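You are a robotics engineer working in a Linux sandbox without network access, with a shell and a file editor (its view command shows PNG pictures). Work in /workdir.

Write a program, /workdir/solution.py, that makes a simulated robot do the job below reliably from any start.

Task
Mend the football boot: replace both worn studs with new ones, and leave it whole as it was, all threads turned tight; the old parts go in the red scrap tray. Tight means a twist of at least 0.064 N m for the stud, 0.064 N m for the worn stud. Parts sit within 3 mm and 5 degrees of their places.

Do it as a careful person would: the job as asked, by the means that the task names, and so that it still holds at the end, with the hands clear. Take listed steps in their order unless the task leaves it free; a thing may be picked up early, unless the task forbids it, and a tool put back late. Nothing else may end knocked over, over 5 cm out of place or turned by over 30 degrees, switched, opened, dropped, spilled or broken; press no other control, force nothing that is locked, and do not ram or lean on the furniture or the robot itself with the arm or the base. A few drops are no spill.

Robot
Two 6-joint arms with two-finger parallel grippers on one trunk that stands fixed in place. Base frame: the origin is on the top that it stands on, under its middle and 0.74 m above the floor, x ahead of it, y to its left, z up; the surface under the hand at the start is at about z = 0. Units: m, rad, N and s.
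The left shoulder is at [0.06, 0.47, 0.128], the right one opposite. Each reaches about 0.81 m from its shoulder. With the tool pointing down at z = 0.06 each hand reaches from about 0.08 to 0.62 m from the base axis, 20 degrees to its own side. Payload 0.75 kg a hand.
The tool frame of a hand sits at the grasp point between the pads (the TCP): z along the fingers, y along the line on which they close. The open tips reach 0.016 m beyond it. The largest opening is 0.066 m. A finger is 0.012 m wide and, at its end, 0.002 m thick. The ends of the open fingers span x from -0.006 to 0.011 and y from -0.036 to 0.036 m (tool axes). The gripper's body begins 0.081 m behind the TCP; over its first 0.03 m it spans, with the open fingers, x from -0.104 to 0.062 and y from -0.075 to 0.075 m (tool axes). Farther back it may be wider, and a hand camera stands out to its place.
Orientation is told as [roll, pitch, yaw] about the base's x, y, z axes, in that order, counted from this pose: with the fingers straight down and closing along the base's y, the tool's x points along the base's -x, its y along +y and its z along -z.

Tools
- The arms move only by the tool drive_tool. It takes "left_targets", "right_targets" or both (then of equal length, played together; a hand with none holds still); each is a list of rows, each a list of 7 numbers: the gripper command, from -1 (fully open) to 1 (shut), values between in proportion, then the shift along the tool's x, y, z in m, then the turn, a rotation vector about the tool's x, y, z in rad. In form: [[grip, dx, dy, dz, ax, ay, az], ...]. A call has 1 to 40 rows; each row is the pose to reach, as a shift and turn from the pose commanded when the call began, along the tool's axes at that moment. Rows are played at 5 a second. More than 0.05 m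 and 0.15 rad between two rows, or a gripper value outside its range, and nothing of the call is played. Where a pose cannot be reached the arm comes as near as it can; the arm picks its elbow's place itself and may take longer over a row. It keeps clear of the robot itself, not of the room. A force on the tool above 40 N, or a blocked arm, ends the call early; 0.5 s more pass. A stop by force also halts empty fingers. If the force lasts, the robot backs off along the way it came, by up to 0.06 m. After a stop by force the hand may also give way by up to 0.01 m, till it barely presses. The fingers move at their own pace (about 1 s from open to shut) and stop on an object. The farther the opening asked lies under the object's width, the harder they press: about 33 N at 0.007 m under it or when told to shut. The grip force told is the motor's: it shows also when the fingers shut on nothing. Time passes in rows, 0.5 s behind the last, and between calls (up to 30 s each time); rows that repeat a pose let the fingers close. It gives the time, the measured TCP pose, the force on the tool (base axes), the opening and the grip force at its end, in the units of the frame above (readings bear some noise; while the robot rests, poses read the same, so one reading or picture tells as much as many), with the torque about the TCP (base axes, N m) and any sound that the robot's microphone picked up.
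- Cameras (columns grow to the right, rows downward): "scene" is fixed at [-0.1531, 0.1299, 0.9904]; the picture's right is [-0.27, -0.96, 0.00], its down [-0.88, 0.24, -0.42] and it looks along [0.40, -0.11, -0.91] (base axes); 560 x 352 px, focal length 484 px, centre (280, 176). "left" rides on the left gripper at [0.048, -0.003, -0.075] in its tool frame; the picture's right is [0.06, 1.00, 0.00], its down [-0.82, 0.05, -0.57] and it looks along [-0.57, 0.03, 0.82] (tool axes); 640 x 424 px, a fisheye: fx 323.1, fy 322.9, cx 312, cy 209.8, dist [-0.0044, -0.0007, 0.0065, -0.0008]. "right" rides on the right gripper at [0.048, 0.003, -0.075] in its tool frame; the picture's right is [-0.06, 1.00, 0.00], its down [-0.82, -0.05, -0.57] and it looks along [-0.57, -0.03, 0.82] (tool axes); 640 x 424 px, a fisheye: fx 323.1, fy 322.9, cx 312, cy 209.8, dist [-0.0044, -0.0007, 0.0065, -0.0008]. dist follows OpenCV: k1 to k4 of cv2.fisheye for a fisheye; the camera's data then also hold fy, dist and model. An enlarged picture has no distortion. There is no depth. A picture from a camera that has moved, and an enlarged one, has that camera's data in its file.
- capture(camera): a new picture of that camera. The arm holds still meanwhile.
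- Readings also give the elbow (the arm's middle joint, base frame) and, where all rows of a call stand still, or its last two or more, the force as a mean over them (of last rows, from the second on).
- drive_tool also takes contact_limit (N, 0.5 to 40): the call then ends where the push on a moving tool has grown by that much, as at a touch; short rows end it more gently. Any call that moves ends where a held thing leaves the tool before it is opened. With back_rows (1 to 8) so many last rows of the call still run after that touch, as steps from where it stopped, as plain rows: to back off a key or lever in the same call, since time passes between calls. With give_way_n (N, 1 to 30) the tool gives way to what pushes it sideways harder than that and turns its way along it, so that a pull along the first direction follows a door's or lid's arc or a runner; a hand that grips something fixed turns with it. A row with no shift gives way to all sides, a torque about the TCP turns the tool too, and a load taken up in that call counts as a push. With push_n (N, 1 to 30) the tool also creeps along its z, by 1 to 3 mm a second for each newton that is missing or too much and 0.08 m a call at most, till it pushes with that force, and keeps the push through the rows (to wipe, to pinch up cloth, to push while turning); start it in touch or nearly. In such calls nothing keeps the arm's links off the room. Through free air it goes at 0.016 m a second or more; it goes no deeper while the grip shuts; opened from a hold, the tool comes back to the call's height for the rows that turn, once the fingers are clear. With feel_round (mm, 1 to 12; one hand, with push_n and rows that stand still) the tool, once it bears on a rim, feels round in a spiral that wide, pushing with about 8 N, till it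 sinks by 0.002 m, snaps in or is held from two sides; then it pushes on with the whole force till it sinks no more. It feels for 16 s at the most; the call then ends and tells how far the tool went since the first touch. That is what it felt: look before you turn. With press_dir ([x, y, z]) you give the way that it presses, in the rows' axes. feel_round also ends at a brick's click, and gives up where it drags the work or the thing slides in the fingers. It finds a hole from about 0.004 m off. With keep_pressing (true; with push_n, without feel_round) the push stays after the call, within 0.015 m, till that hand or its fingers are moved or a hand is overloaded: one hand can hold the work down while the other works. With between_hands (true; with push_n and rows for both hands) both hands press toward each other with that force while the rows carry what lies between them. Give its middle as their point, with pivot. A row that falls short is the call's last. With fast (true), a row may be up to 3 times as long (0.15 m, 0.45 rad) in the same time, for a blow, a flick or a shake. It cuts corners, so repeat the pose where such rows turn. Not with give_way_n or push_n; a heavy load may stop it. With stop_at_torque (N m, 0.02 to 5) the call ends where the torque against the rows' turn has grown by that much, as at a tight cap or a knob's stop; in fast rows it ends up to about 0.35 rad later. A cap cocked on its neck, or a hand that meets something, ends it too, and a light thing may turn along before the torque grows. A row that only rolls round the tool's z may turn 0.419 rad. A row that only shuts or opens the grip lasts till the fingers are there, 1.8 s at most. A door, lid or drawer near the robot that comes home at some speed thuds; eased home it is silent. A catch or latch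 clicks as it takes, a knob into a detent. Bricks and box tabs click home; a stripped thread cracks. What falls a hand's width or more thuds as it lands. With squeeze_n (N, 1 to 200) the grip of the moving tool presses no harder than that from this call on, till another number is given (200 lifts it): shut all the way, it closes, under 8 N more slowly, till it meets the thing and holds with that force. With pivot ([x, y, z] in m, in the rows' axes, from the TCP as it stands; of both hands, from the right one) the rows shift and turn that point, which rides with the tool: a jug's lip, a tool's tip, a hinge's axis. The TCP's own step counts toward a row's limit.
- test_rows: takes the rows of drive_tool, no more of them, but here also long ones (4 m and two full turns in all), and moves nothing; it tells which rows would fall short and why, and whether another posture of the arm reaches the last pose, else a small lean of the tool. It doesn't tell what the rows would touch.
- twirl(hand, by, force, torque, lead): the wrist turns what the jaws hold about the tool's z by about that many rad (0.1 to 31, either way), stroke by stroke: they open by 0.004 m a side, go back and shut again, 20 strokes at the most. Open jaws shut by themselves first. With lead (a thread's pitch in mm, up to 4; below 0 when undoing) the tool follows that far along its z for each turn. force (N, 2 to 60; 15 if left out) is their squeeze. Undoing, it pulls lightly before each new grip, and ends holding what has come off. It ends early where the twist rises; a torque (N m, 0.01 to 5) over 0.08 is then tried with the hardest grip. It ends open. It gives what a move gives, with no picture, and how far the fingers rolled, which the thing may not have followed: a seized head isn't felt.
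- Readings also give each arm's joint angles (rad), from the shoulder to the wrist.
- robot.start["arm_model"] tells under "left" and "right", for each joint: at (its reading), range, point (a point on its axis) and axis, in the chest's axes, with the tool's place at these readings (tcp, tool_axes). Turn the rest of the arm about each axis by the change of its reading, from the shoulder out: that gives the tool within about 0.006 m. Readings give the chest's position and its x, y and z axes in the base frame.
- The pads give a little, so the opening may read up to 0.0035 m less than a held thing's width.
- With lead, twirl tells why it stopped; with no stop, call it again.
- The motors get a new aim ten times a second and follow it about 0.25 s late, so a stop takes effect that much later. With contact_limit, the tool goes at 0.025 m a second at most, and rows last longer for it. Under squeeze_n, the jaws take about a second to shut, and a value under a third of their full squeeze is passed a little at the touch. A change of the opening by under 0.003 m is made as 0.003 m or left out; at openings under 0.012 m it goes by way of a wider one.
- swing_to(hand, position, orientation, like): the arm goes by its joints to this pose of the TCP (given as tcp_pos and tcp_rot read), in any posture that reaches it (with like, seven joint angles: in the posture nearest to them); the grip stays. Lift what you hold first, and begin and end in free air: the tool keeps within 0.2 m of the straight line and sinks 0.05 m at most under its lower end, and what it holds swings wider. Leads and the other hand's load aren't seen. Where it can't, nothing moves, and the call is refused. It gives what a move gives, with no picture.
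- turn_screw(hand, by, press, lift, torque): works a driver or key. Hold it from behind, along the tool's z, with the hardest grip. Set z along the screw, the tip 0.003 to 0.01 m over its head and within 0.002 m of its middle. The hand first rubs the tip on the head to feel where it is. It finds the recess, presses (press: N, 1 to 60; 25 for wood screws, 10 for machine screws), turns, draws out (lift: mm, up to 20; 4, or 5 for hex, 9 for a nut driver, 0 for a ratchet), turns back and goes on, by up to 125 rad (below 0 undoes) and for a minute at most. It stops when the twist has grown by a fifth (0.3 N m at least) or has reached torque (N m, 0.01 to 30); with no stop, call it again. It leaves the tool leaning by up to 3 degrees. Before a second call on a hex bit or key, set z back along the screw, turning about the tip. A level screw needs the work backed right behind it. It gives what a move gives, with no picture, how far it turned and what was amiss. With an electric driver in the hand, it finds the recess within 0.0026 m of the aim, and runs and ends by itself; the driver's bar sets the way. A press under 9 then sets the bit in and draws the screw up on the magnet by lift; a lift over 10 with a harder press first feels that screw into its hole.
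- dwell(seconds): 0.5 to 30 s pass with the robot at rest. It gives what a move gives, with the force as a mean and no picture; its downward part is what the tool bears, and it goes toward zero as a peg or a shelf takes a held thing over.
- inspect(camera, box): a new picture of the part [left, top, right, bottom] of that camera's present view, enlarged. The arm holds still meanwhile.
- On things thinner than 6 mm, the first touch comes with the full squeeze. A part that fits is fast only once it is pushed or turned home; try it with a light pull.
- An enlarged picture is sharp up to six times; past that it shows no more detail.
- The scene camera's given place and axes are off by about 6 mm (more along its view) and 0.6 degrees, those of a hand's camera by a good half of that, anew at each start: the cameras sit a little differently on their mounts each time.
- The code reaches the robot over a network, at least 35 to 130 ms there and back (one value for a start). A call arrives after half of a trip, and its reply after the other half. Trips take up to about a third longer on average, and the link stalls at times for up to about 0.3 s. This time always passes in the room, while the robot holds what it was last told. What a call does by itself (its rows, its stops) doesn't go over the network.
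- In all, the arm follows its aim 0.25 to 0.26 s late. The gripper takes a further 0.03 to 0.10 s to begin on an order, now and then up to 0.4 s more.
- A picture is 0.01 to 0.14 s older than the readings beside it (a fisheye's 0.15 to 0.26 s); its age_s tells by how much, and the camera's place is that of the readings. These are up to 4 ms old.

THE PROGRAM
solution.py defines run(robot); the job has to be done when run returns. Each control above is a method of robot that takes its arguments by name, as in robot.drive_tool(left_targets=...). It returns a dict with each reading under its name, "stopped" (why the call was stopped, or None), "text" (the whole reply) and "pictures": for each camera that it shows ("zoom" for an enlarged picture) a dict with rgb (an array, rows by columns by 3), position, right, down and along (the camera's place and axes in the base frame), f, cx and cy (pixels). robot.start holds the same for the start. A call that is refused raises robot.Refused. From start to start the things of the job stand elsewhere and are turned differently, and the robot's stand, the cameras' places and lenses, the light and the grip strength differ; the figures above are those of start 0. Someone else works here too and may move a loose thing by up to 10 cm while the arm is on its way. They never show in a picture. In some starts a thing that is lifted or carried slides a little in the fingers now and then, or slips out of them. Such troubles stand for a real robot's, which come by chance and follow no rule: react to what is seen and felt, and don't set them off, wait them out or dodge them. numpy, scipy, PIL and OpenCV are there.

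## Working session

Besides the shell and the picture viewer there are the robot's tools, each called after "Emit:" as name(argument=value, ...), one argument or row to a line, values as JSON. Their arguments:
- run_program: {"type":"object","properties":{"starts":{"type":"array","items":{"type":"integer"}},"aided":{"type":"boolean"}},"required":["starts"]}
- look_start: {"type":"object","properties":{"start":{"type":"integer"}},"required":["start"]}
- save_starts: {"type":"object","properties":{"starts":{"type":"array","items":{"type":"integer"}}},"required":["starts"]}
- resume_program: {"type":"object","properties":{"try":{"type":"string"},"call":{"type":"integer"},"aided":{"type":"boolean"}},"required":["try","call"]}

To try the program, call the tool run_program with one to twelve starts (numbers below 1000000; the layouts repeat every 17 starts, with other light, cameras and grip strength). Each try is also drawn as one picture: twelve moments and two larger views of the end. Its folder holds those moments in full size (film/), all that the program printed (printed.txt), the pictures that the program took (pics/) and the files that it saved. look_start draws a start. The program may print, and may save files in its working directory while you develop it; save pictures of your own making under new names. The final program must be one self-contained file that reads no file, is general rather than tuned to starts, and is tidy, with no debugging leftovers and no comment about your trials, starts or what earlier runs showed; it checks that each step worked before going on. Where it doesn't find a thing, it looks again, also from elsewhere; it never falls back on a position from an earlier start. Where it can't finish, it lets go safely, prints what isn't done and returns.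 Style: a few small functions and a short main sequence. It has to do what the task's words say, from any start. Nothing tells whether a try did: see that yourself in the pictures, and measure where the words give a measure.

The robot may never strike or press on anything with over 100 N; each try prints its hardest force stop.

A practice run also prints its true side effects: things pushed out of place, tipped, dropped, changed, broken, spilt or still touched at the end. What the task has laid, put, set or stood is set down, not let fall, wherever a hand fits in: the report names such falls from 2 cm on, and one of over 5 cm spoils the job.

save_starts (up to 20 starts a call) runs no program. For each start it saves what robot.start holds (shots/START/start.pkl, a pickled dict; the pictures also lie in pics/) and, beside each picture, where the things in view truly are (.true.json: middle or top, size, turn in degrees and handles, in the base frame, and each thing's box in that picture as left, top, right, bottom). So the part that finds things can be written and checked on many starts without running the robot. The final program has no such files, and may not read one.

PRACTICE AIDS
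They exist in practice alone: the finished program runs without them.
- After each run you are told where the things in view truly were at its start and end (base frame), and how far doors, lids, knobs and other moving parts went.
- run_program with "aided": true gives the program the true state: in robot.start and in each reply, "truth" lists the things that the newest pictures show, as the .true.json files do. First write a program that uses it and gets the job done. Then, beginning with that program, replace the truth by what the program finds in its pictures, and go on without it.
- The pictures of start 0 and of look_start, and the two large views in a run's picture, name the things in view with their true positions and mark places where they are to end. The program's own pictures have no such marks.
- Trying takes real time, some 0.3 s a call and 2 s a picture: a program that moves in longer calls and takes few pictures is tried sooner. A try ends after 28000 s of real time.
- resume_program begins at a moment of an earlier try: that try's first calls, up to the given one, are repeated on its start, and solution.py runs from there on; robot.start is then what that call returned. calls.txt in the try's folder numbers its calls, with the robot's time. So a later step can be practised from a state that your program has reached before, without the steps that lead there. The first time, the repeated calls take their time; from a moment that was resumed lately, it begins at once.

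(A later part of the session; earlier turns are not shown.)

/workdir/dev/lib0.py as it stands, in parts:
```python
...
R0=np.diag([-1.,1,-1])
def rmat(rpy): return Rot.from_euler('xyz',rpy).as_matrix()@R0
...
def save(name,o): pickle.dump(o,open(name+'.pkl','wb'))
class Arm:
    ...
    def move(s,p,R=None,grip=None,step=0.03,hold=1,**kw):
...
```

Emit:
run_program(
  starts=[0],
  aided=true,
)

```text
start 0: the program ran to its end; ended at 14 s after 19 calls; force stops 0; side effects: none; picture: runs/002_start0/film.png
truly, at the start (base frame, m): football boot middle [0.199, -0.017, 0.074], turned -52.0 degrees; stud middle [0.292, -0.234, 0.037], turned -74.0 degrees; stud middle [0.277, -0.083, 0.154], turned -52.0 degrees; stud middle [0.167, -0.022, 0.154], turned -52.0 degrees; stud middle [0.305, -0.282, 0.037], turned -74.0 degrees; stud middle [0.138, 0.019, 0.154], turned -52.0 degrees; stud middle [0.181, 0.052, 0.154], turned -52.0 degrees; worn stud middle [0.244, -0.109, 0.152], turned -52.0 degrees; worn stud middle [0.212, 0.013, 0.152], turned -52.0 degrees; red scrap tray top [0.323, 0.265, 0.004], turned -69.0 degrees; stud block middle [0.298, -0.258, 0.015], turned -74.0 degrees; red scrap tray middle [0.323, 0.265, 0.013], turned -69.0 degrees
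truly, at the end (base frame, m): football boot middle [0.199, -0.017, 0.074], turned -52.0 degrees; stud middle [0.292, -0.234, 0.037], turned -74.0 degrees; stud middle [0.277, -0.083, 0.154], turned -52.0 degrees; stud middle [0.167, -0.022, 0.154], turned -52.0 degrees; stud middle [0.305, -0.282, 0.037], turned -74.0 degrees; stud middle [0.138, 0.019, 0.154], turned -52.0 degrees; stud middle [0.181, 0.052, 0.154], turned -52.0 degrees; worn stud middle [0.244, -0.109, 0.152], turned -52.0 degrees; worn stud middle [0.212, 0.013, 0.152], turned -52.0 degrees; red scrap tray top [0.323, 0.265, 0.004], turned -69.0 degrees; stud block middle [0.298, -0.258, 0.015], turned -74.0 degrees; red scrap tray middle [0.323, 0.265, 0.013], turned -69.0 degrees
22, 0.2898]
right_tcp_rot: [-0.014, 0.005, 0.003]
right_force: [0.0, 0.5, -0.4]
right_ft_torque: [0.04, 0.02, 0.02]
right_opening: 0.066
right_finger_force: 0.0
right_joint angles: [1.045, 0.194, 0.0, 1.114, -0.002, 1.852, 1.04]
right_elbow: [0.1181, -0.37, 0.411]
left joints allow a turn about the tool's z of: [3.665, -2.269]
chest position: [0.0001, -0.0001, 0.128]
chest axes: [[1.0, 0.0, 0.0], [0.0, 1.0, 0.0], [0.0, 0.0, 1.0]]
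dict_keys(['stopped', 'text', 't', 'left_tcp_pos', 'left_tcp_rot', 'left_force', 'left_ft_torque', 'left_opening', 'left_finger_force', 'left_joint angles', 'left_elbow', 'right_tcp_pos', 'right_tcp_rot', 'right_force', 'right_ft_torque', 'right_opening', 'right_finger_force', 'right_joint angles', 'right_elbow', "left joints allow a turn about the tool's z of", 'chest position', 'chest axes', 'truth', 'pictures']) dict_keys([])
move right [ 0.244 -0.109  0.282] [0. 0. 0.] err mm [-0.3  1.4 -2.1] deg [-0.4  0.1  0.4] F [0.8 3.7 1.3] op 0.066 None
taken dict_keys(['stopped', 'text', 'taken', 'truth', 'pictures'])
move right [ 0.244 -0.109  0.232] [0. 0. 0.] err mm [-0.1  1.8 -4.1] deg [-0.7  0.2  0.3] F [0.9 3.  2. ] op 0.066 None
taken dict_keys(['stopped', 'text', 'taken', 'truth', 'pictures'])
move right [ 0.244 -0.109  0.197] [0. 0. 0.] err mm [-0.1  1.4 -2.3] deg [-0.4  0.1  0.3] F [2.5 2.2 1. ] op 0.066 None
taken dict_keys(['stopped', 'text', 'taken', 'truth', 'pictures'])
3.62 times; it has an f, cx and cy of its own {'position': array([ 0.1954, -0.1047,  0.2695]), 'right': array([ 0.0536,  0.9985, -0.0066]), 'down': array([ 0.8181, -0.0402,  0.5738]), 'along': array([ 0.5726, -0.0362, -0.819 ]), 'f': 1170.3, 'cx': 319.8, 'cy': 600.9, 'age_s': 0.241} (640, 640, 3)
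move right [ 0.244 -0.109  0.197] [0. 0. 0.] err mm [-0.6  1.5 -2.3] deg [-0.4  0.2  0.1] F [0.6 1.7 1.2] op 0.0226 None
move right [ 0.244 -0.109  0.197] [0. 0. 0.] err mm [-0.4  1.2 -2.4] deg [-0.4  0.1  0.1] F [1.4 1.8 1.2] op 0.0 None
move right [ 0.29  -0.255  0.2  ] [0. 0. 0.] err mm [-0.1  1.6 -1.3] deg [0.  0.3 0. ] F [1.9 1.6 0.3] op 0.066 None
move right [ 0.29  -0.255  0.085] [0. 0. 0.] err mm [-0.7  0.4  3.9] deg [ 0.5 -0.3 -0.1] F [0.2 0.7 1.2] op 0.066 None
2.93 times; it has an f, cx and cy of its own {'position': array([-0.1531,  0.1299,  0.9904]), 'right': array([-0.2692, -0.9631,  0.    ]), 'down': array([-0.8751,  0.2446, -0.4175]), 'along': array([ 0.4021, -0.1124, -0.9087]), 'f': 1418.4, 'cx': 133.3, 'cy': 164.3, 'age_s': 0.087} (352, 560, 3)
```

```bash
cd /workdir; ls runs/002_start0 runs/002_start0/pics; cat runs/002_start0/calls.txt | cut -c1-200; head -c 6000 runs/002_start0/printed.txt | tail -c 1500
```

```text
runs/002_start0:
calls.txt
film
film.png
pics
printed.txt
solution.py

runs/002_start0/pics:
000_left.json
000_left.png
000_right.json
000_right.png
000_scene.json
000_scene.png
003_right.json
003_right.png
005_right.json
005_right.png
008_right.json
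008_right.png
009_zoom.json
009_zoom.png
011_right.json
011_right.png
013_right.json
013_right.png
014_zoom.json
014_zoom.png
018_right.json
018_right.png
019_zoom.json
019_zoom.png
020_scene.json
020_scene.png
021_zoom.json
021_zoom.png
1 2.4 s drive_tool
2 3.4 s drive_tool
3 3.4 s capture
4 4.6 s drive_tool
5 4.7 s capture
6 5.8 s drive_tool
7 5.9 s capture
8 6.0 s inspect
9 8.2 s drive_tool
10 8.3 s capture
11 10.4 s drive_tool
12 10.5 s capture
13 10.6 s inspect
14 12.6 s drive_tool
15 14.2 s drive_tool
16 14.2 s capture
17 14.3 s inspect
18 14.4 s capture
19 14.5 s inspect
ys(['stopped', 'text', 'taken', 'truth', 'pictures'])
move right [ 0.244 -0.109  0.232] [0. 0. 0.] err mm [-0.1  1.8 -4.1] deg [-0.7  0.2  0.3] F [0.9 3.  2. ] op 0.066 None
taken dict_keys(['stopped', 'text', 'taken', 'truth', 'pictures'])
move right [ 0.244 -0.109  0.197] [0. 0. 0.] err mm [-0.1  1.4 -2.3] deg [-0.4  0.1  0.3] F [2.5 2.2 1. ] op 0.066 None
taken dict_keys(['stopped', 'text', 'taken', 'truth', 'pictures'])
3.62 times; it has an f, cx and cy of its own {'position': array([ 0.1954, -0.1047,  0.2695]), 'right': array([ 0.0536,  0.9985, -0.0066]), 'down': array([ 0.8181, -0.0402,  0.5738]), 'along': array([ 0.5726, -0.0362, -0.819 ]), 'f': 1170.3, 'cx': 319.8, 'cy': 600.9, 'age_s': 0.241} (640, 640, 3)
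move right [ 0.244 -0.109  0.197] [0. 0. 0.] err mm [-0.6  1.5 -2.3] deg [-0.4  0.2  0.1] F [0.6 1.7 1.2] op 0.0226 None
move right [ 0.244 -0.109  0.197] [0. 0. 0.] err mm [-0.4  1.2 -2.4] deg [-0.4  0.1  0.1] F [1.4 1.8 1.2] op 0.0 None
move right [ 0.29  -0.255  0.2  ] [0. 0. 0.] err mm [-0.1  1.6 -1.3] deg [0.  0.3 0. ] F [1.9 1.6 0.3] op 0.066 None
move right [ 0.29  -0.255  0.085] [0. 0. 0.] err mm [-0.7  0.4  3.9] deg [ 0.5 -0.3 -0.1] F [0.2 0.7 1.2] op 0.066 None
2.93 times; it has an f, cx and cy of its own {'position': array([-0.1531,  0.1299,  0.9904]), 'right': array([-0.2692, -0.9631,  0.    ]), 'down': array([-0.8751,  0.2446, -0.4175]), 'along': array([ 0.4021, -0.1124, -0.9087]), 'f': 1418.4, 'cx': 133.3, 'cy': 164.3, 'age_s': 0.087} (352, 560, 3)
```

View /workdir/runs/002_start0/film.png

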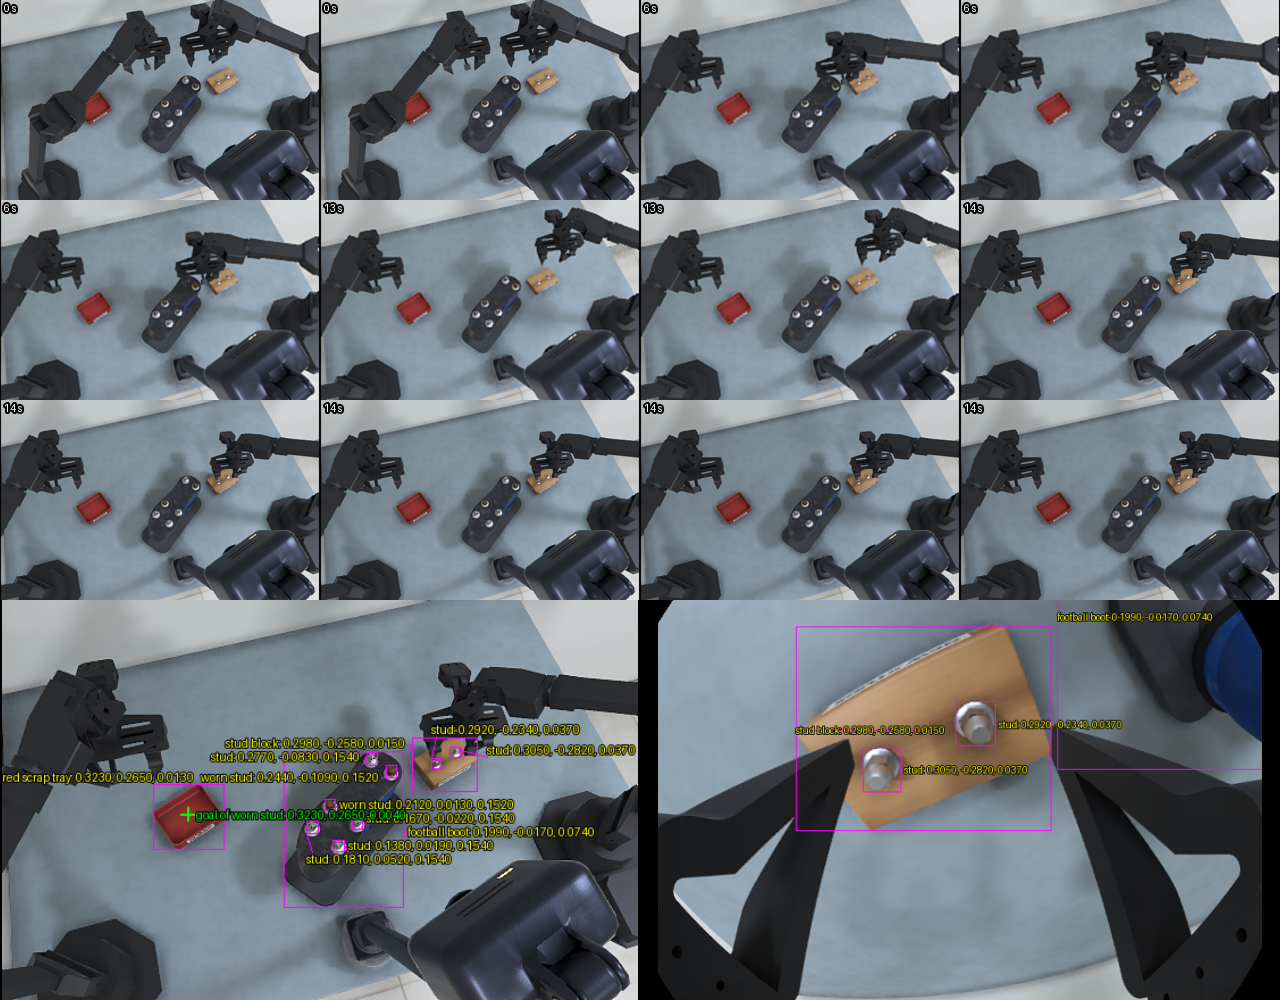

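```bash
cd /workdir; cat > dev/tile.py <<'E'
import cv2,numpy as np,sys
out,cols,h=sys.argv[1],int(sys.argv[2]),int(sys.argv[3])
ims=[cv2.imread(f) for f in sys.argv[4:]]
ims=[cv2.resize(i,(int(i.shape[1]*h/i.shape[0]),h),interpolation=cv2.INTER_AREA) for i in ims]
for i,f in zip(ims,sys.argv[4:]): cv2.putText(i,f.split('/')[-1][:-4],(3,14),0,0.5,(0,255,255),1)
rows=[np.hstack(ims[k:k+cols]) for k in range(0,len(ims),cols)]
w=max(r.shape[1] for r in rows)
cv2.imwrite(out,np.vstack([np.pad(r,((0,0),(0,w-r.shape[1]),(0,0))) for r in rows]))
E
P=runs/002_start0/pics; python3 dev/tile.py dev/t.png 2 424 $P/003_right.png $P/008_right.png $P/011_right.png $P/013_right.png; python3 dev/tile.py dev/t2.png 2 560 $P/009_zoom.png $P/014_zoom.png $P/019_zoom.png $P/021_zoom.png
```

```text
(no output)
```

View /workdir/dev/t.png

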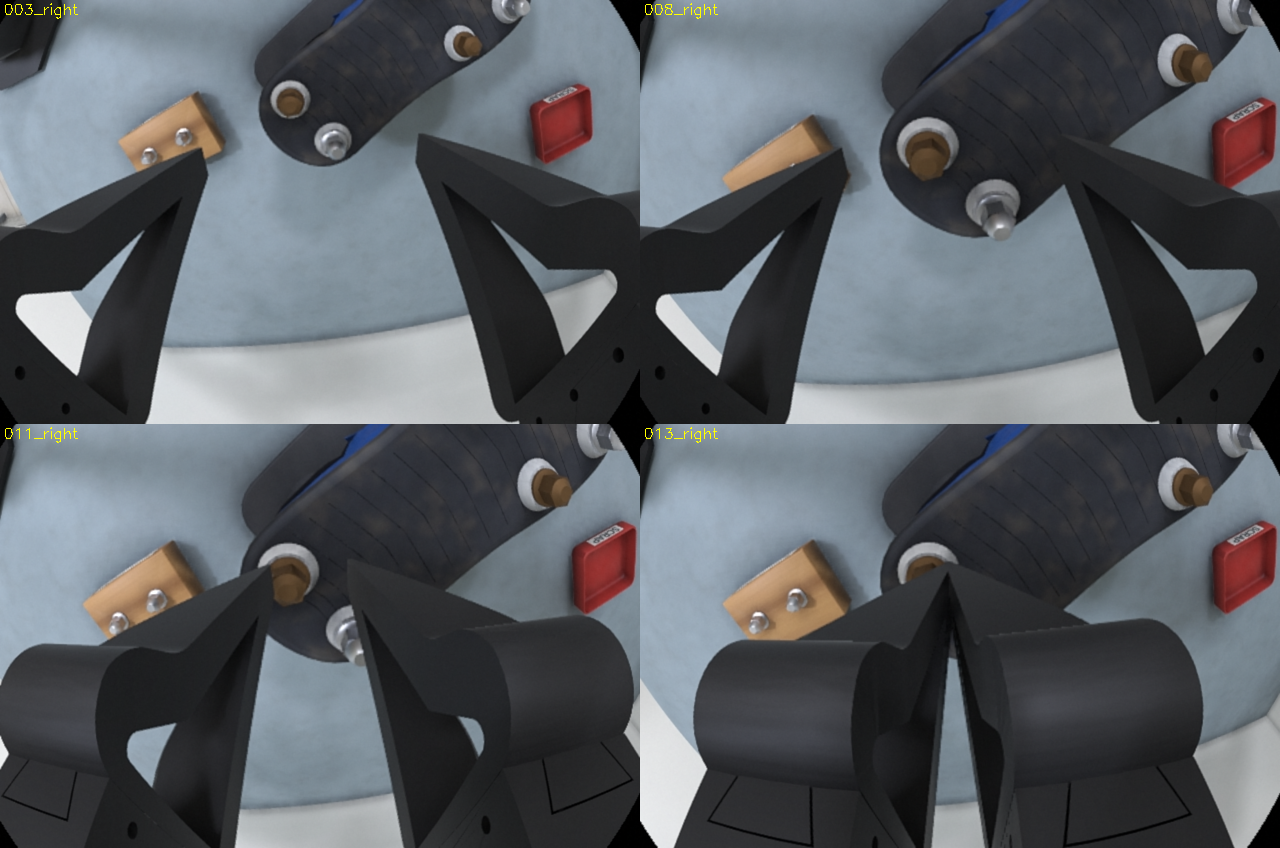

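View /workdir/dev/t2.png

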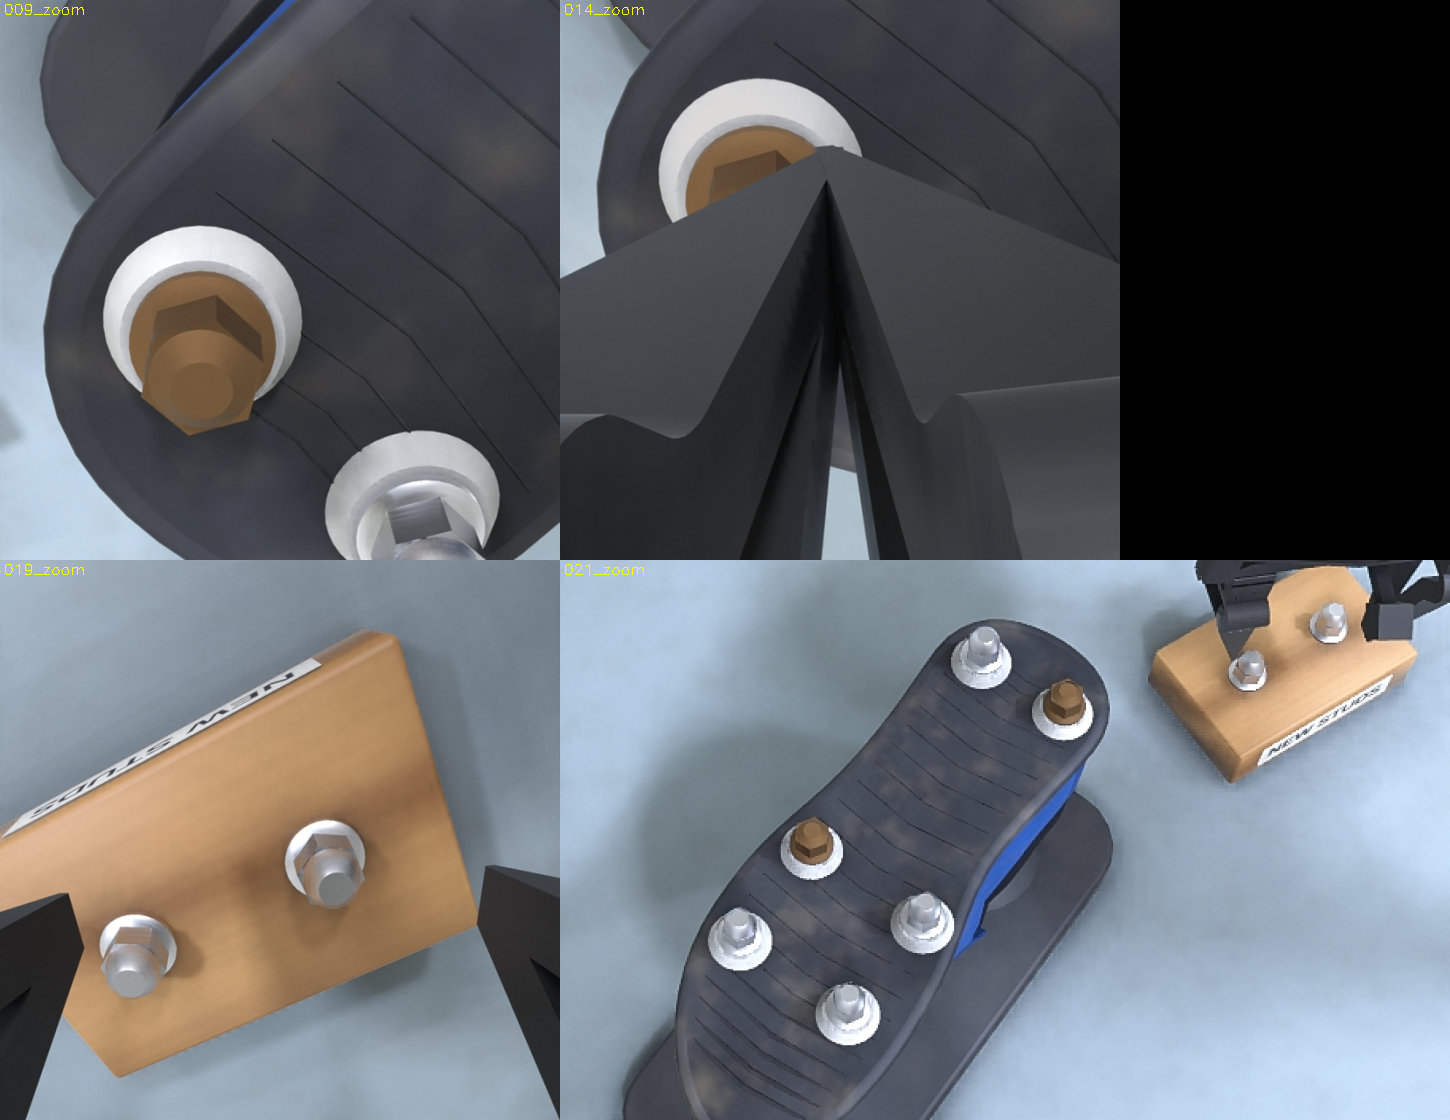

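```bash
cd /workdir; cat > dev/reach.py <<'E'
import json,pickle,numpy as np
SL=np.array([.06,.47]);SR=np.array([.06,-.47])
print('lay  heel L/R   fore L/R   tray L/R   new L/R')
for i in range(17):
    th={}
    for c in ('scene','left','right'):
        for t in json.load(open(f'shots/{i}/pics/000_{c}.true.json'))['things']:
            if 'centre' in t: th[(t['name'],tuple(t['centre']))]=t
    w=sorted([t['centre'][:2] for t in th.values() if t['name']=='worn stud'],key=lambda p:p[1])
    tr=[t['centre'][:2] for t in th.values() if t['name']=='red scrap tray']
    n=sorted([t['centre'][:2] for t in th.values() if t['name']=='stud' and t['centre'][2]<.1],key=lambda p:-p[1])
    print(i,*['  %.3f/%.3f'%(np.linalg.norm(p-SL),np.linalg.norm(p-SR)) for p in w+tr+n],w)
E
python3 dev/reach.py
```

```text
lay  heel L/R   fore L/R   tray L/R   new L/R
0   0.608/0.405   0.482/0.506   0.333/0.781   0.741/0.331   0.791/0.309 [[0.244, -0.109], [0.212, 0.013]]
1   0.555/0.453   0.449/0.576   0.222/0.744   0.680/0.291   0.718/0.242 [[0.241, -0.055], [0.263, 0.069]]
2   0.597/0.410   0.473/0.522   0.304/0.731   0.732/0.296   0.780/0.259 [[0.237, -0.1], [0.223, 0.026]]
3   0.525/0.471   0.502/0.579   0.243/0.830   0.688/0.344   0.735/0.302 [[0.224, -0.029], [0.326, 0.044]]
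4   0.556/0.389   0.516/0.478   0.208/0.738   0.693/0.251   0.743/0.200 [[0.112, -0.084], [0.221, -0.02]]
5   0.561/0.398   0.506/0.506   0.334/0.744   0.757/0.360   0.805/0.334 [[0.153, -0.083], [0.247, 0.0]]
6   0.589/0.379   0.491/0.504   0.339/0.743   0.737/0.339   0.787/0.325 [[0.171, -0.108], [0.223, 0.007]]
7   0.516/0.498   0.391/0.598   0.309/0.844   0.664/0.397   0.714/0.365 [[0.25, -0.01], [0.209, 0.109]]
8   0.479/0.479   0.474/0.556   0.290/0.848   0.712/0.374   0.762/0.349 [[0.152, 0.0], [0.27, 0.045]]
9   0.613/0.395   0.522/0.521   0.280/0.703   0.692/0.302   0.741/0.260 [[0.237, -0.117], [0.286, -0.001]]
10   0.527/0.465   0.412/0.585   0.277/0.819   0.681/0.352   0.725/0.305 [[0.218, -0.033], [0.223, 0.092]]
11   0.606/0.387   0.512/0.512   0.249/0.695   0.628/0.317   0.678/0.268 [[0.216, -0.116], [0.264, 0.0]]
12   0.502/0.445   0.407/0.563   0.187/0.815   0.677/0.335   0.725/0.292 [[0.117, -0.029], [0.178, 0.081]]
13   0.565/0.413   0.501/0.532   0.194/0.754   0.687/0.264   0.737/0.221 [[0.192, -0.079], [0.273, 0.017]]
14   0.499/0.467   0.506/0.542   0.239/0.726   0.649/0.331   0.694/0.281 [[0.171, -0.016], [0.292, 0.02]]
15   0.562/0.406   0.479/0.529   0.197/0.746   0.667/0.279   0.710/0.231 [[0.174, -0.08], [0.241, 0.027]]
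16   0.616/0.538   0.513/0.639   0.288/0.845   0.694/0.364   0.745/0.336 [[0.394, -0.048], [0.39, 0.077]]
```

```bash
cd /workdir; cat > dev/e2.py <<'E'
def run(robot):
    L=Arm(robot,'left');A=Arm(robot,'right')
    data=[]
    def shot(arm,zoom=None):
        robot.dwell(seconds=0.5)
        r=robot.capture(camera=arm.side)
        data.append(dict(side=arm.side,pic=r['pictures'][arm.side],read={k:v for k,v in arm.r.items() if k!='pictures'},cp=arm.cp,cR=arm.cR,truth=r.get('truth')))
        for b in zoom or []:
            z=robot.inspect(camera=arm.side,box=b); data[-1].setdefault('zooms',[]).append(z['pictures']['zoom'])
    L.move([0.2,0.38,0.29])
    W=np.array([0.244,-0.109,0.162]);F=np.array([0.212,0.013,0.162])
    for yaw in (0,0.7,1.4,2.1,2.5):
        A.move(W+[0,0,0.035],rmat([0,0,yaw]));shot(A)
    for yaw in (1.0,0,-0.7,-1.4):
        A.move(F+[0,0,0.035],rmat([0,0,yaw]));shot(A)
    A.move(F+[0,0,0.1],rmat([0,0,0]));shot(A)
    # side view of the heel
    R=Rot.from_euler('z',1.0).as_matrix()@Rot.from_euler('y',-0.75).as_matrix()@R0
    A.move([0.22,-0.17,0.25],R)
    A.move([0.225,-0.15,0.17],R);shot(A,[[200,120,420,280]])
    A.move([0.22,-0.2,0.28],R)
    A.move([0.29,-0.255,0.2],rmat([0,0,0]));shot(A)
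    A.move([0.29,-0.255,0.13],rmat([0,0,0]));shot(A)
    A.move([0.292,-0.234,0.08],rmat([0,0,0]));shot(A,[[232,60,392,220]])
    A.move([0.2,-0.38,0.29],rmat([0,0,0]))
    for yaw in (0,-0.7,-1.4,-2.1):
        L.move(F+[0,0,0.035+(0.05 if yaw==0 else 0)],rmat([0,0,yaw]));shot(L)
    save('data',data)
E
cat dev/lib0.py dev/e2.py > solution.py
```

```text
(no output)
```

Emit:
run_program(
  starts=[0],
  aided=true,
)

```text
start 0: the program ran to its end; ended at 70 s after 60 calls; force stops 0; side effects: none; picture: runs/003_start0/film.png
truly, at the start (base frame, m): football boot middle [0.199, -0.017, 0.074], turned -52.0 degrees; stud middle [0.292, -0.234, 0.037], turned -74.0 degrees; stud middle [0.277, -0.083, 0.154], turned -52.0 degrees; stud middle [0.167, -0.022, 0.154], turned -52.0 degrees; stud middle [0.305, -0.282, 0.037], turned -74.0 degrees; stud middle [0.138, 0.019, 0.154], turned -52.0 degrees; stud middle [0.181, 0.052, 0.154], turned -52.0 degrees; worn stud middle [0.244, -0.109, 0.152], turned -52.0 degrees; worn stud middle [0.212, 0.013, 0.152], turned -52.0 degrees; red scrap tray top [0.323, 0.265, 0.004], turned -69.0 degrees; stud block middle [0.298, -0.258, 0.015], turned -74.0 degrees; red scrap tray middle [0.323, 0.265, 0.013], turned -69.0 degrees
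truly, at the end (base frame, m): football boot middle [0.199, -0.017, 0.074], turned -52.0 degrees; stud middle [0.292, -0.234, 0.037], turned -74.0 degrees; stud middle [0.277, -0.083, 0.154], turned -52.0 degrees; stud middle [0.167, -0.022, 0.154], turned -52.0 degrees; stud middle [0.305, -0.282, 0.037], turned -74.0 degrees; stud middle [0.138, 0.019, 0.154], turned -52.0 degrees; stud middle [0.181, 0.052, 0.154], turned -52.0 degrees; worn stud middle [0.244, -0.109, 0.152], turned -52.0 degrees; worn stud middle [0.212, 0.013, 0.152], turned -52.0 degrees; red scrap tray top [0.323, 0.265, 0.004], turned -69.0 degrees; stud block middle [0.298, -0.258, 0.015], turned -74.0 degrees; red scrap tray middle [0.323, 0.265, 0.013], turned -69.0 degrees
2.6] deg [-0.4  0.3  0.2] F [1.5 3.  1. ] op 0.066 None
move right [ 0.244 -0.109  0.197] [0.  0.  0.7] err mm [-0.4  1.1 -2.7] deg [-0.5  0.3 -0.1] F [0.3 0.3 1. ] op 0.066 None
move right [ 0.244 -0.109  0.197] [0.  0.  1.4] err mm [ 0.   0.8 -2.7] deg [-0.5  0.2 -0.3] F [0.8 1.8 0.8] op 0.066 None
move right [ 0.244 -0.109  0.197] [0.  0.  2.1] err mm [-0.4  0.9 -2.5] deg [-0.4  0.3 -0.1] F [0.2 0.8 0.3] op 0.066 None
move right [ 0.244 -0.109  0.197] [0.  0.  2.5] err mm [ 0.1  0.8 -2.7] deg [-0.3  0.  -0.2] F [0.8 1.1 0.3] op 0.066 None
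move right [0.212 0.013 0.197] [0. 0. 1.] err mm [ 0.2 -0.1  1.4] deg [ 0.  -0.2  0.2] F [-0.8 -4.1 -1.6] op 0.066 None
move right [0.212 0.013 0.197] [0. 0. 0.] err mm [0.2 0.  1.4] deg [-0.1 -0.1  0.1] F [-0.2 -4.7 -1.7] op 0.066 None
move right [0.212 0.013 0.197] [ 0.   0.  -0.7] err mm [ 0.1 -0.2  1.4] deg [-0.2 -0.1  0.2] F [-0.7 -2.1 -0.4] op 0.066 None
move right [0.212 0.013 0.197] [ 0.   0.  -1.4] err mm [0.3 0.6 0.7] deg [ 0.  -0.1  0.3] F [-0.1  0.9  0.7] op 0.066 None
move right [0.212 0.013 0.262] [0. 0. 0.] err mm [-0.5 -0.7  3.7] deg [ 0.7 -0.3  0. ] F [-0.6 -1.   0.3] op 0.066 None
move right [ 0.22 -0.17  0.25] [-0.   -0.75  1.  ] err mm [-0.2  1.2 -0.2] deg [-0.2  0.  -0.1] F [1.2 2.1 0.9] op 0.066 None
move right [ 0.225 -0.15   0.17 ] [-0.   -0.75  1.  ] err mm [ 0.3 -1.7  3.8] deg [ 0.5 -0.2 -0.3] F [-0.1  0.5  1. ] op 0.066 None
move right [ 0.22 -0.2   0.28] [-0.   -0.75  1.  ] err mm [-0.5 -2.1 -6.2] deg [-0.4  0.2 -0.1] F [ 0.2 -0.2 -1.2] op 0.066 None
move right [ 0.29  -0.255  0.2  ] [0. 0. 0.] err mm [-0.8 -1.2 -0.1] deg [0.5 0.  0.3] F [-2.  -1.1 -0.7] op 0.066 None
move right [ 0.29  -0.255  0.13 ] [0. 0. 0.] err mm [ 0.1 -0.6  2.8] deg [ 0.7 -0.2  0.2] F [0.2 0.8 1.5] op 0.066 None
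move right [ 0.292 -0.234  0.08 ] [0. 0. 0.] err mm [0.1 0.9 2.7] deg [ 0.7 -0.2  0.3] F [ 0.  -1.7  0.7] op 0.066 None
move right [ 0.2  -0.38  0.29] [0. 0. 0.] err mm [ 0.2  1.9 -3.3] deg [0.4 0.5 0.1] F [ 0.9  0.  -1.6] op 0.066 None
move left [0.212 0.013 0.247] [0. 0. 0.] err mm [0.3 2.8 1.8] deg [-0.  -0.1 -0.2] F [-0.7  2.2 -0.8] op 0.066 None
move left [0.212 0.013 0.197] [ 0.   0.  -0.7] err mm [ 1.  -0.4 -5.1] deg [0.8 0.2 0.2] F [ 0.6 -2.4 -0.1] op 0.066 None
move left [0.212 0.013 0.197] [ 0.   0.  -1.4] err mm [ 0.8  0.  -5.1] deg [0.8 0.1 0.2] F [ 0.2 -1.3 -1.3] op 0.066 None
move left [0.212 0.013 0.197] [ 0.   0.  -2.1] err mm [ 0.7  0.  -4.6] deg [0.8 0.2 0.5] F [-0.3  0.  -0.4] op 0.066 None
```

```bash
cd /workdir; ls runs/003_start0 runs/003_start0/pics | tr '\n' ' '; P=runs/003_start0/pics; python3 dev/tile.py dev/t.png 4 265 $(ls $P/*right.png | tail -n +2) $(ls $P/*left.png | tail -2); python3 dev/tile.py dev/t2.png 2 560 $P/*zoom.png
```

```text
runs/003_start0: calls.txt data.pkl film film.png pics printed.txt solution.py  runs/003_start0/pics: 000_left.json 000_left.png 000_right.json 000_right.png 000_scene.json 000_scene.png 005_right.json 005_right.png 008_right.json 008_right.png 012_right.json 012_right.png 015_right.json 015_right.png 019_right.json 019_right.png 023_right.json 023_right.png 026_right.json 026_right.png 030_right.json 030_right.png 033_right.json 033_right.png 037_right.json 037_right.png 042_right.json 042_right.png 043_zoom.json 043_zoom.png 048_right.json 048_right.png 051_right.json 051_right.png 055_right.json 055_right.png 056_zoom.json 056_zoom.png 061_left.json 061_left.png 064_left.json 064_left.png 068_left.json 068_left.png 071_left.json 071_left.png 
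```

View /workdir/dev/t.png

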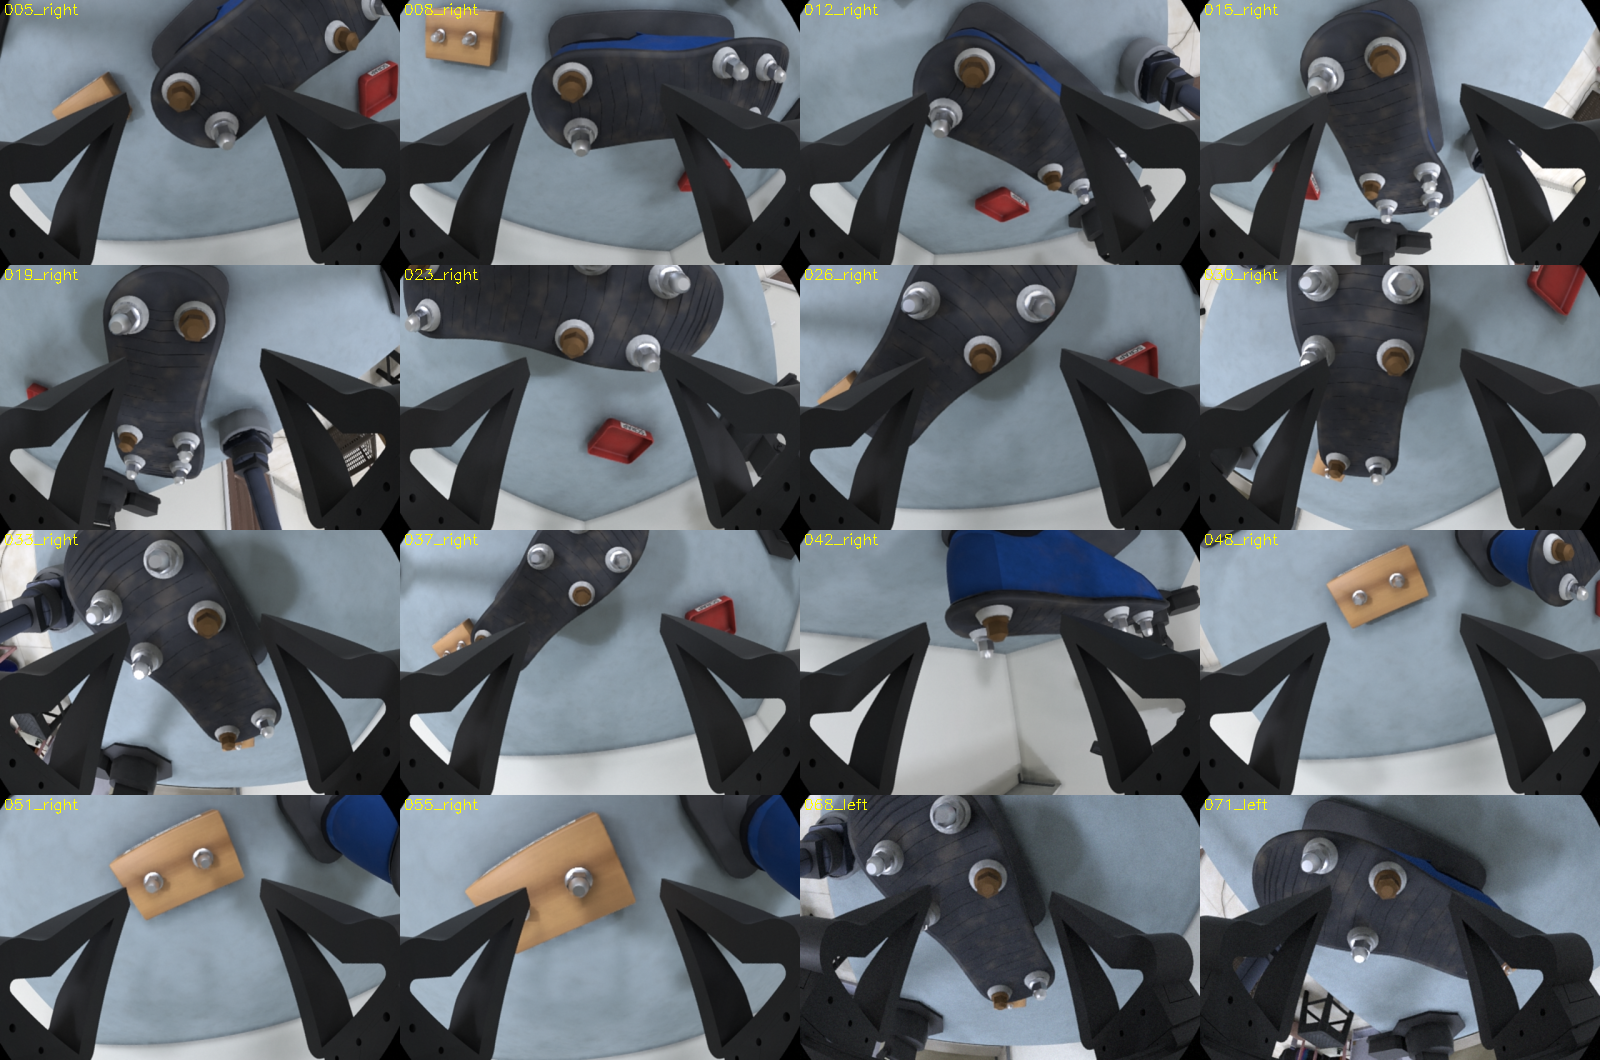

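View /workdir/dev/t2.png

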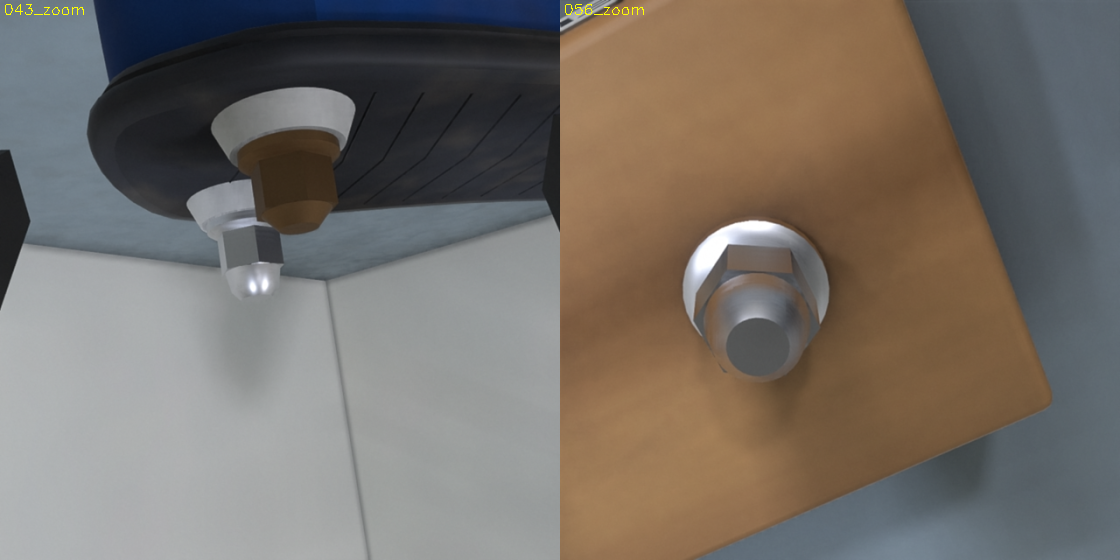

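```bash
cd /workdir; cat > dev/v0.py <<'E'
import numpy as np, cv2, pickle
from scipy.spatial.transform import Rotation as Rot
from scipy.optimize import least_squares
from scipy.ndimage import map_coordinates
np.set_printoptions(precision=4, suppress=True, linewidth=160)
def rv(w): return Rot.from_rotvec(w).as_matrix()
def Rz(a): return rv([0,0,a])
class View:
    def __init__(s,pic):
        s.rgb=np.asarray(pic['rgb']);s.P=np.array(pic['position'],float)
        M=np.array([pic['right'],pic['down'],pic['along']],float).T
        u,_,vt=np.linalg.svd(M);s.R=u@vt
        s.f=np.array([pic['f'],pic.get('fy',pic['f'])]);s.c=np.array([pic['cx'],pic['cy']])-0.5
        s.k=np.array(pic['dist']) if pic.get('model')=='fisheye' else None
    def pix(s,X):
        if s.k is None: return X[...,:2]/np.maximum(X[...,2:],1e-6)*s.f+s.c
        r=np.maximum(np.hypot(X[...,0],X[...,1]),1e-12);t=np.arctan2(r,X[...,2]);t2=t*t
        d=t*(1+t2*(s.k[0]+t2*(s.k[1]+t2*(s.k[2]+t2*s.k[3]))))
        return X[...,:2]*(d/r)[...,None]*s.f+s.c
    def project(s,X,P=None,R=None):
        return s.pix((np.asarray(X)-(s.P if P is None else P))@(s.R if R is None else R))
    def rays(s,uv):
        m=(np.asarray(uv,float)-s.c)/s.f
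        if s.k is None:
            v=np.concatenate([m,np.ones(m.shape[:-1]+(1,))],-1);return v/np.linalg.norm(v,axis=-1,keepdims=True)
        d=np.maximum(np.linalg.norm(m,axis=-1),1e-12);t=d.copy()
        for _ in range(5):
            t2=t*t;t=d/(1+t2*(s.k[0]+t2*(s.k[1]+t2*(s.k[2]+t2*s.k[3]))))
        return np.concatenate([m*(np.sin(t)/d)[...,None],np.cos(t)[...,None]],-1)
    def onplane(s,uv,z):
        d=s.rays(uv)@s.R.T;return s.P+d*((z-s.P[2])/d[...,2])[...,None]
def sample(img,uv): return map_coordinates(img,[uv[...,1],uv[...,0]],order=1,mode='nearest')
PAT=np.array([[101,21],[101,-21],[-15,28],[-15,-28],[-65,28],[-65,-26]])*1e-3
ZB=0.142;RB=0.013
def blobs(v):
    g=v.rgb.min(2).astype(np.float32)
    return g
def ring(c,r,z,a): return np.stack([c[0]+r*np.cos(a),c[1]+r*np.sin(a),np.full_like(a,z)],-1)
def boss_edges(v,cs,span,rb=RB,zb=ZB,n=72):
    g=cv2.GaussianBlur(v.rgb.min(2).astype(np.float32),(0,0),0.6);H,W=g.shape
    out=[]
    for i,c in enumerate(cs):
        a=np.arange(n)*2*np.pi/n
        X=ring(c,rb,zb,a);nrm=np.stack([np.cos(a)*6,np.sin(a)*6,np.full(n,3.)],-1);nrm/=np.linalg.norm(nrm,axis=1,keepdims=True)
        e=v.P-X;e/=np.linalg.norm(e,axis=1,keepdims=True)
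        ok=((e*nrm).sum(1)>0.08)&((X-v.P)@v.R[:,2]>0.02)
        p=v.project(X);t=v.project(ring(c,rb,zb,a+0.01))-p;t/=np.linalg.norm(t,axis=1,keepdims=True)
        nn=np.stack([t[:,1],-t[:,0]],1);nn*=np.sign(((p-v.project(np.array([*c,zb])))*nn).sum(1))[:,None]
        ok&=(p[:,0]>span+3)&(p[:,0]<W-span-4)&(p[:,1]>span+3)&(p[:,1]<H-span-4)
        s=np.arange(-span-3,span+3.01,0.5)
        prof=sample(g,p[:,None]+s[None,:,None]*nn[:,None])
        d=prof[:,:-12]-prof[:,12:]
        gr=prof[:,5:-7]-prof[:,7:-5]
        sc=gr*(prof[:,12:]<0.6*prof[:,:-12])*(d>25)
        k=sc.argmax(1)
        for j in np.where(ok)[0]:
            kk=k[j]
            if sc[j,kk]<=0 or kk==0 or kk==sc.shape[1]-1: continue
            y0,y1,y2=gr[j,kk-1:kk+2];o=0.5*(y0-y2)/(y0-2*y1+y2-1e-9)
            if abs(o)>1: continue
            out.append((i,a[j],*(p[j]+(s[kk+6]+0.5*o)*nn[j]),*nn[j]))
    return np.array(out).reshape(-1,6)
def edge_res(v,E,cs,P,R,rb=RB,zb=ZB):
    i=E[:,0].astype(int);X=np.stack([cs[i,0]+rb*np.cos(E[:,1]),cs[i,1]+rb*np.sin(E[:,1]),np.full(len(E),zb)],-1)
    return ((v.project(X,P,R)-E[:,2:4])*E[:,4:6]).sum(1)
def coarse(v,cs,rng=0.13):
    g=cv2.GaussianBlur(v.rgb.min(2).astype(np.float32),(0,0),2);H,W=g.shape
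    a=np.arange(16)*2*np.pi/16
    I=np.concatenate([ring(c,0.011,0.145,a) for c in cs]);O=np.concatenate([ring(c,0.017,0.142,a) for c in cs])
    best=(-1e9,)
    for wx in np.arange(-rng,rng,0.008):
        for wy in np.arange(-rng,rng,0.008):
            R=v.R@rv([wx,wy,0]);pi=v.project(I,R=R);po=v.project(O,R=R)
            ok=(pi[:,0]>0)&(pi[:,0]<W)&(pi[:,1]>0)&(pi[:,1]<H)
            s=((sample(g,pi)-sample(g,po))*ok).sum()
            if s>best[0]:best=(s,R)
    v.R=best[1]
def fit(v,cs,rb=RB,zb=ZB):
    P0,R0=v.P.copy(),v.R.copy()
    for span,sc in ((9,3),(6,1.5),(4,0.7),(3,0.4),(2,0.3)):
        E=boss_edges(v,cs,span,rb,zb)
        def f(x):
            P=v.P+x[:3];R=rv(x[3:])@v.R
            return np.r_[edge_res(v,E,cs,P,R,rb,zb),(P-P0)/0.05*sc,Rot.from_matrix(R@R0.T).as_rotvec()/0.3*sc]
        r=least_squares(f,np.zeros(6),loss='cauchy',f_scale=sc,x_scale=[1e-3]*3+[1e-2]*3)
        v.P=v.P+r.x[:3];v.R=rv(r.x[3:])@v.R
    return E,r.fun[:-6]
E
cat > dev/t1.py <<'E'
import sys;sys.path.insert(0,'dev')
from v0 import *
from lib0 import rmat
D=pickle.load(open('runs/003_start0/data.pkl','rb'))
cs=PAT@Rz(np.radians(-52))[:2,:2].T+[0.199,-0.017]
V=[]
for n,d in enumerate(D):
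    if n in (11,12,13):continue
    v=View(d['pic']);P0,R0=v.P.copy(),v.R.copy()
    coarse(v,cs);E,r=fit(v,cs)
    tcp=np.array(d['read'][d['side']+'_tcp_pos']);C=v.R@R0.T
    print(n,d['side'],len(E),np.bincount(E[:,0].astype(int),minlength=6),'rms %.2f'%np.sqrt(np.median(r*r)),'rot',np.degrees(Rot.from_matrix(C).as_rotvec()).round(1),'dTCP',((v.P+C@(tcp-P0)-tcp)*1e3).round(1))
    V.append((v,P0,R0,tcp,d['side']))
for it in range(3):
    Es=[boss_edges(v[0],cs,2,RB if it==0 else rb) for v in V]
    def f(x):
        pat=PAT+x[:12].reshape(6,2)*1e-3;c=pat@Rz(np.radians(-52))[:2,:2].T+[0.199,-0.017]
        return np.concatenate([edge_res(v[0],E,c,v[0].P+x[14+6*k:17+6*k]*1e-3,rv(x[17+6*k:20+6*k]*1e-2)@v[0].R,RB+x[12]*1e-3)+x[13] for k,(v,E) in enumerate(zip(V,Es))]+[x[:12]*0.3])
    r=least_squares(f,np.zeros(14+6*len(V)),loss='cauchy',f_scale=0.3,max_nfev=25);x=r.x
    pat=PAT+x[:12].reshape(6,2)*1e-3;cs=pat@Rz(np.radians(-52))[:2,:2].T+[0.199,-0.017];rb=RB+x[12]*1e-3
    for k,v in enumerate(V): v[0].P=v[0].P+x[14+6*k:17+6*k]*1e-3;v[0].R=rv(x[17+6*k:20+6*k]*1e-2)@v[0].R
    print((pat*1e3).round(2).tolist(),rb,x[13],np.sqrt(np.median(r.fun**2)))
for v,P0,R0,tcp,s in V:
    C=v.R@R0.T;print(s,'rot',np.degrees(Rot.from_matrix(C).as_rotvec()).round(1),'dTCP',((v.P+C@(tcp-P0)-tcp)*1e3).round(1))
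pickle.dump((V,cs,rb),open('dev/V.pkl','wb'))
E
time python3 dev/t1.py
```

```text
0 right 165 [46 55 43  0 21  0] rms 0.10 rot [ 3.8  1.3 -4. ] dTCP [-3.6  6.1 -1.5]
1 right 198 [45 56  0 43 14 40] rms 0.10 rot [ 3.7  1.6 -4.1] dTCP [-4.4  8.2 -1. ]
2 right 182 [41 56 41  0 39  5] rms 0.14 rot [ 3.9  1.6 -4. ] dTCP [-6.6  9.3 -1.3]
3 right 252 [49 58 40 41 39 25] rms 0.11 rot [ 3.7  2.  -4.1] dTCP [-8.8  9.  -1. ]
4 right 251 [52 62 40 39 39 19] rms 0.13 rot [ 3.7  1.9 -4. ] dTCP [-9.7  8.  -0.8]
5 right 218 [44 16 58 20 48 32] rms 0.15 rot [ 3.4  2.1 -3.5] dTCP [-5.6  8.1 -0.3]
6 right 191 [ 0  0 56 63 72  0] rms 0.21 rot [ 3.   2.3 -3.5] dTCP [-3.6  5.7 -1. ]
7 right 269 [40 37 57 36 59 40] rms 0.18 rot [ 3.1  2.  -3.4] dTCP [-4.7  3.5 -1. ]
8 right 283 [41 37 57 36 72 40] rms 0.14 rot [ 3.   2.1 -3.4] dTCP [-6.5  2.1 -1. ]
9 right 249 [ 0 29 72 72 72  4] rms 0.17 rot [ 2.7  2.2 -2.5] dTCP [-2.   6.4 -1.2]
10 right 63 [20 28  0  5  0 10] rms 0.23 rot [-1.3  1.1 -1. ] dTCP [-3.8  4.8 10.1]
14 left 231 [ 0 39 65 55 72  0] rms 0.14 rot [-0.1 -0.9 -2.7] dTCP [-3.2  0.2  5.2]
15 left 254 [41 40 56 49 42 26] rms 0.15 rot [ 0.4 -1.5 -2.8] dTCP [-1.7  1.6  5.8]
16 left 237 [40 35 57  8 57 40] rms 0.17 rot [ 0.3 -1.6 -2.9] dTCP [1.5 1.4 5.7]
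17 left 143 [ 0  0 58 31 54  0] rms 0.18 rot [ 0.1 -1.6 -2.9] dTCP [ 3.9 -0.3  5.6]
[[101.0, 21.01], [100.98, -21.02], [-15.0, 28.0], [-14.98, -28.0], [-65.02, 28.02], [-64.99, -26.01]] 0.013031831408122722 0.12502773448724386 0.10407444894411595
[[101.0, 21.01], [100.98, -21.02], [-15.01, 28.01], [-14.98, -28.0], [-65.02, 28.02], [-64.99, -26.01]] 0.013032136099960559 0.128173669790059 0.10743026397524419
[[101.0, 21.01], [100.98, -21.02], [-15.01, 28.01], [-14.98, -28.0], [-65.02, 28.02], [-64.99, -26.01]] 0.013032645363428342 0.12747076122384116 0.10722061597966341
right rot [ 3.4  1.5 -4.1] dTCP [-3.7  6.5 -1.1]
right rot [ 3.7  1.5 -4.1] dTCP [-4.6  8.2 -1. ]
right rot [ 3.7  1.7 -4.1] dTCP [-6.6  9.4 -0.9]
right rot [ 3.6  1.9 -4.1] dTCP [-8.9  9.  -0.8]
right rot [ 3.6  1.8 -4.1] dTCP [-9.8  8.  -0.6]
right rot [ 3.5  2.  -3.5] dTCP [-5.6  8.1 -0.4]
right rot [ 3.   2.  -3.5] dTCP [-3.8  5.7 -0.8]
right rot [ 3.2  2.1 -3.4] dTCP [-4.6  3.4 -0.9]
right rot [ 3.1  2.1 -3.4] dTCP [-6.5  2.  -0.9]
right rot [ 3.   2.2 -2.5] dTCP [-2.2  5.8 -0.8]
right rot [-1.4  1.1 -1. ] dTCP [-4.1  4.3 10.5]
left rot [ 0.2 -0.8 -2.7] dTCP [-3.2 -0.4  5.5]
left rot [ 0.5 -1.4 -2.9] dTCP [-1.6  1.5  5.9]
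left rot [ 0.4 -1.5 -2.9] dTCP [1.6 1.3 5.9]
left rot [ 0.1 -1.7 -2.9] dTCP [ 3.9 -0.2  5.7]
real	0m13.214s
user	0m16.217s
sys	0m0.517s
```

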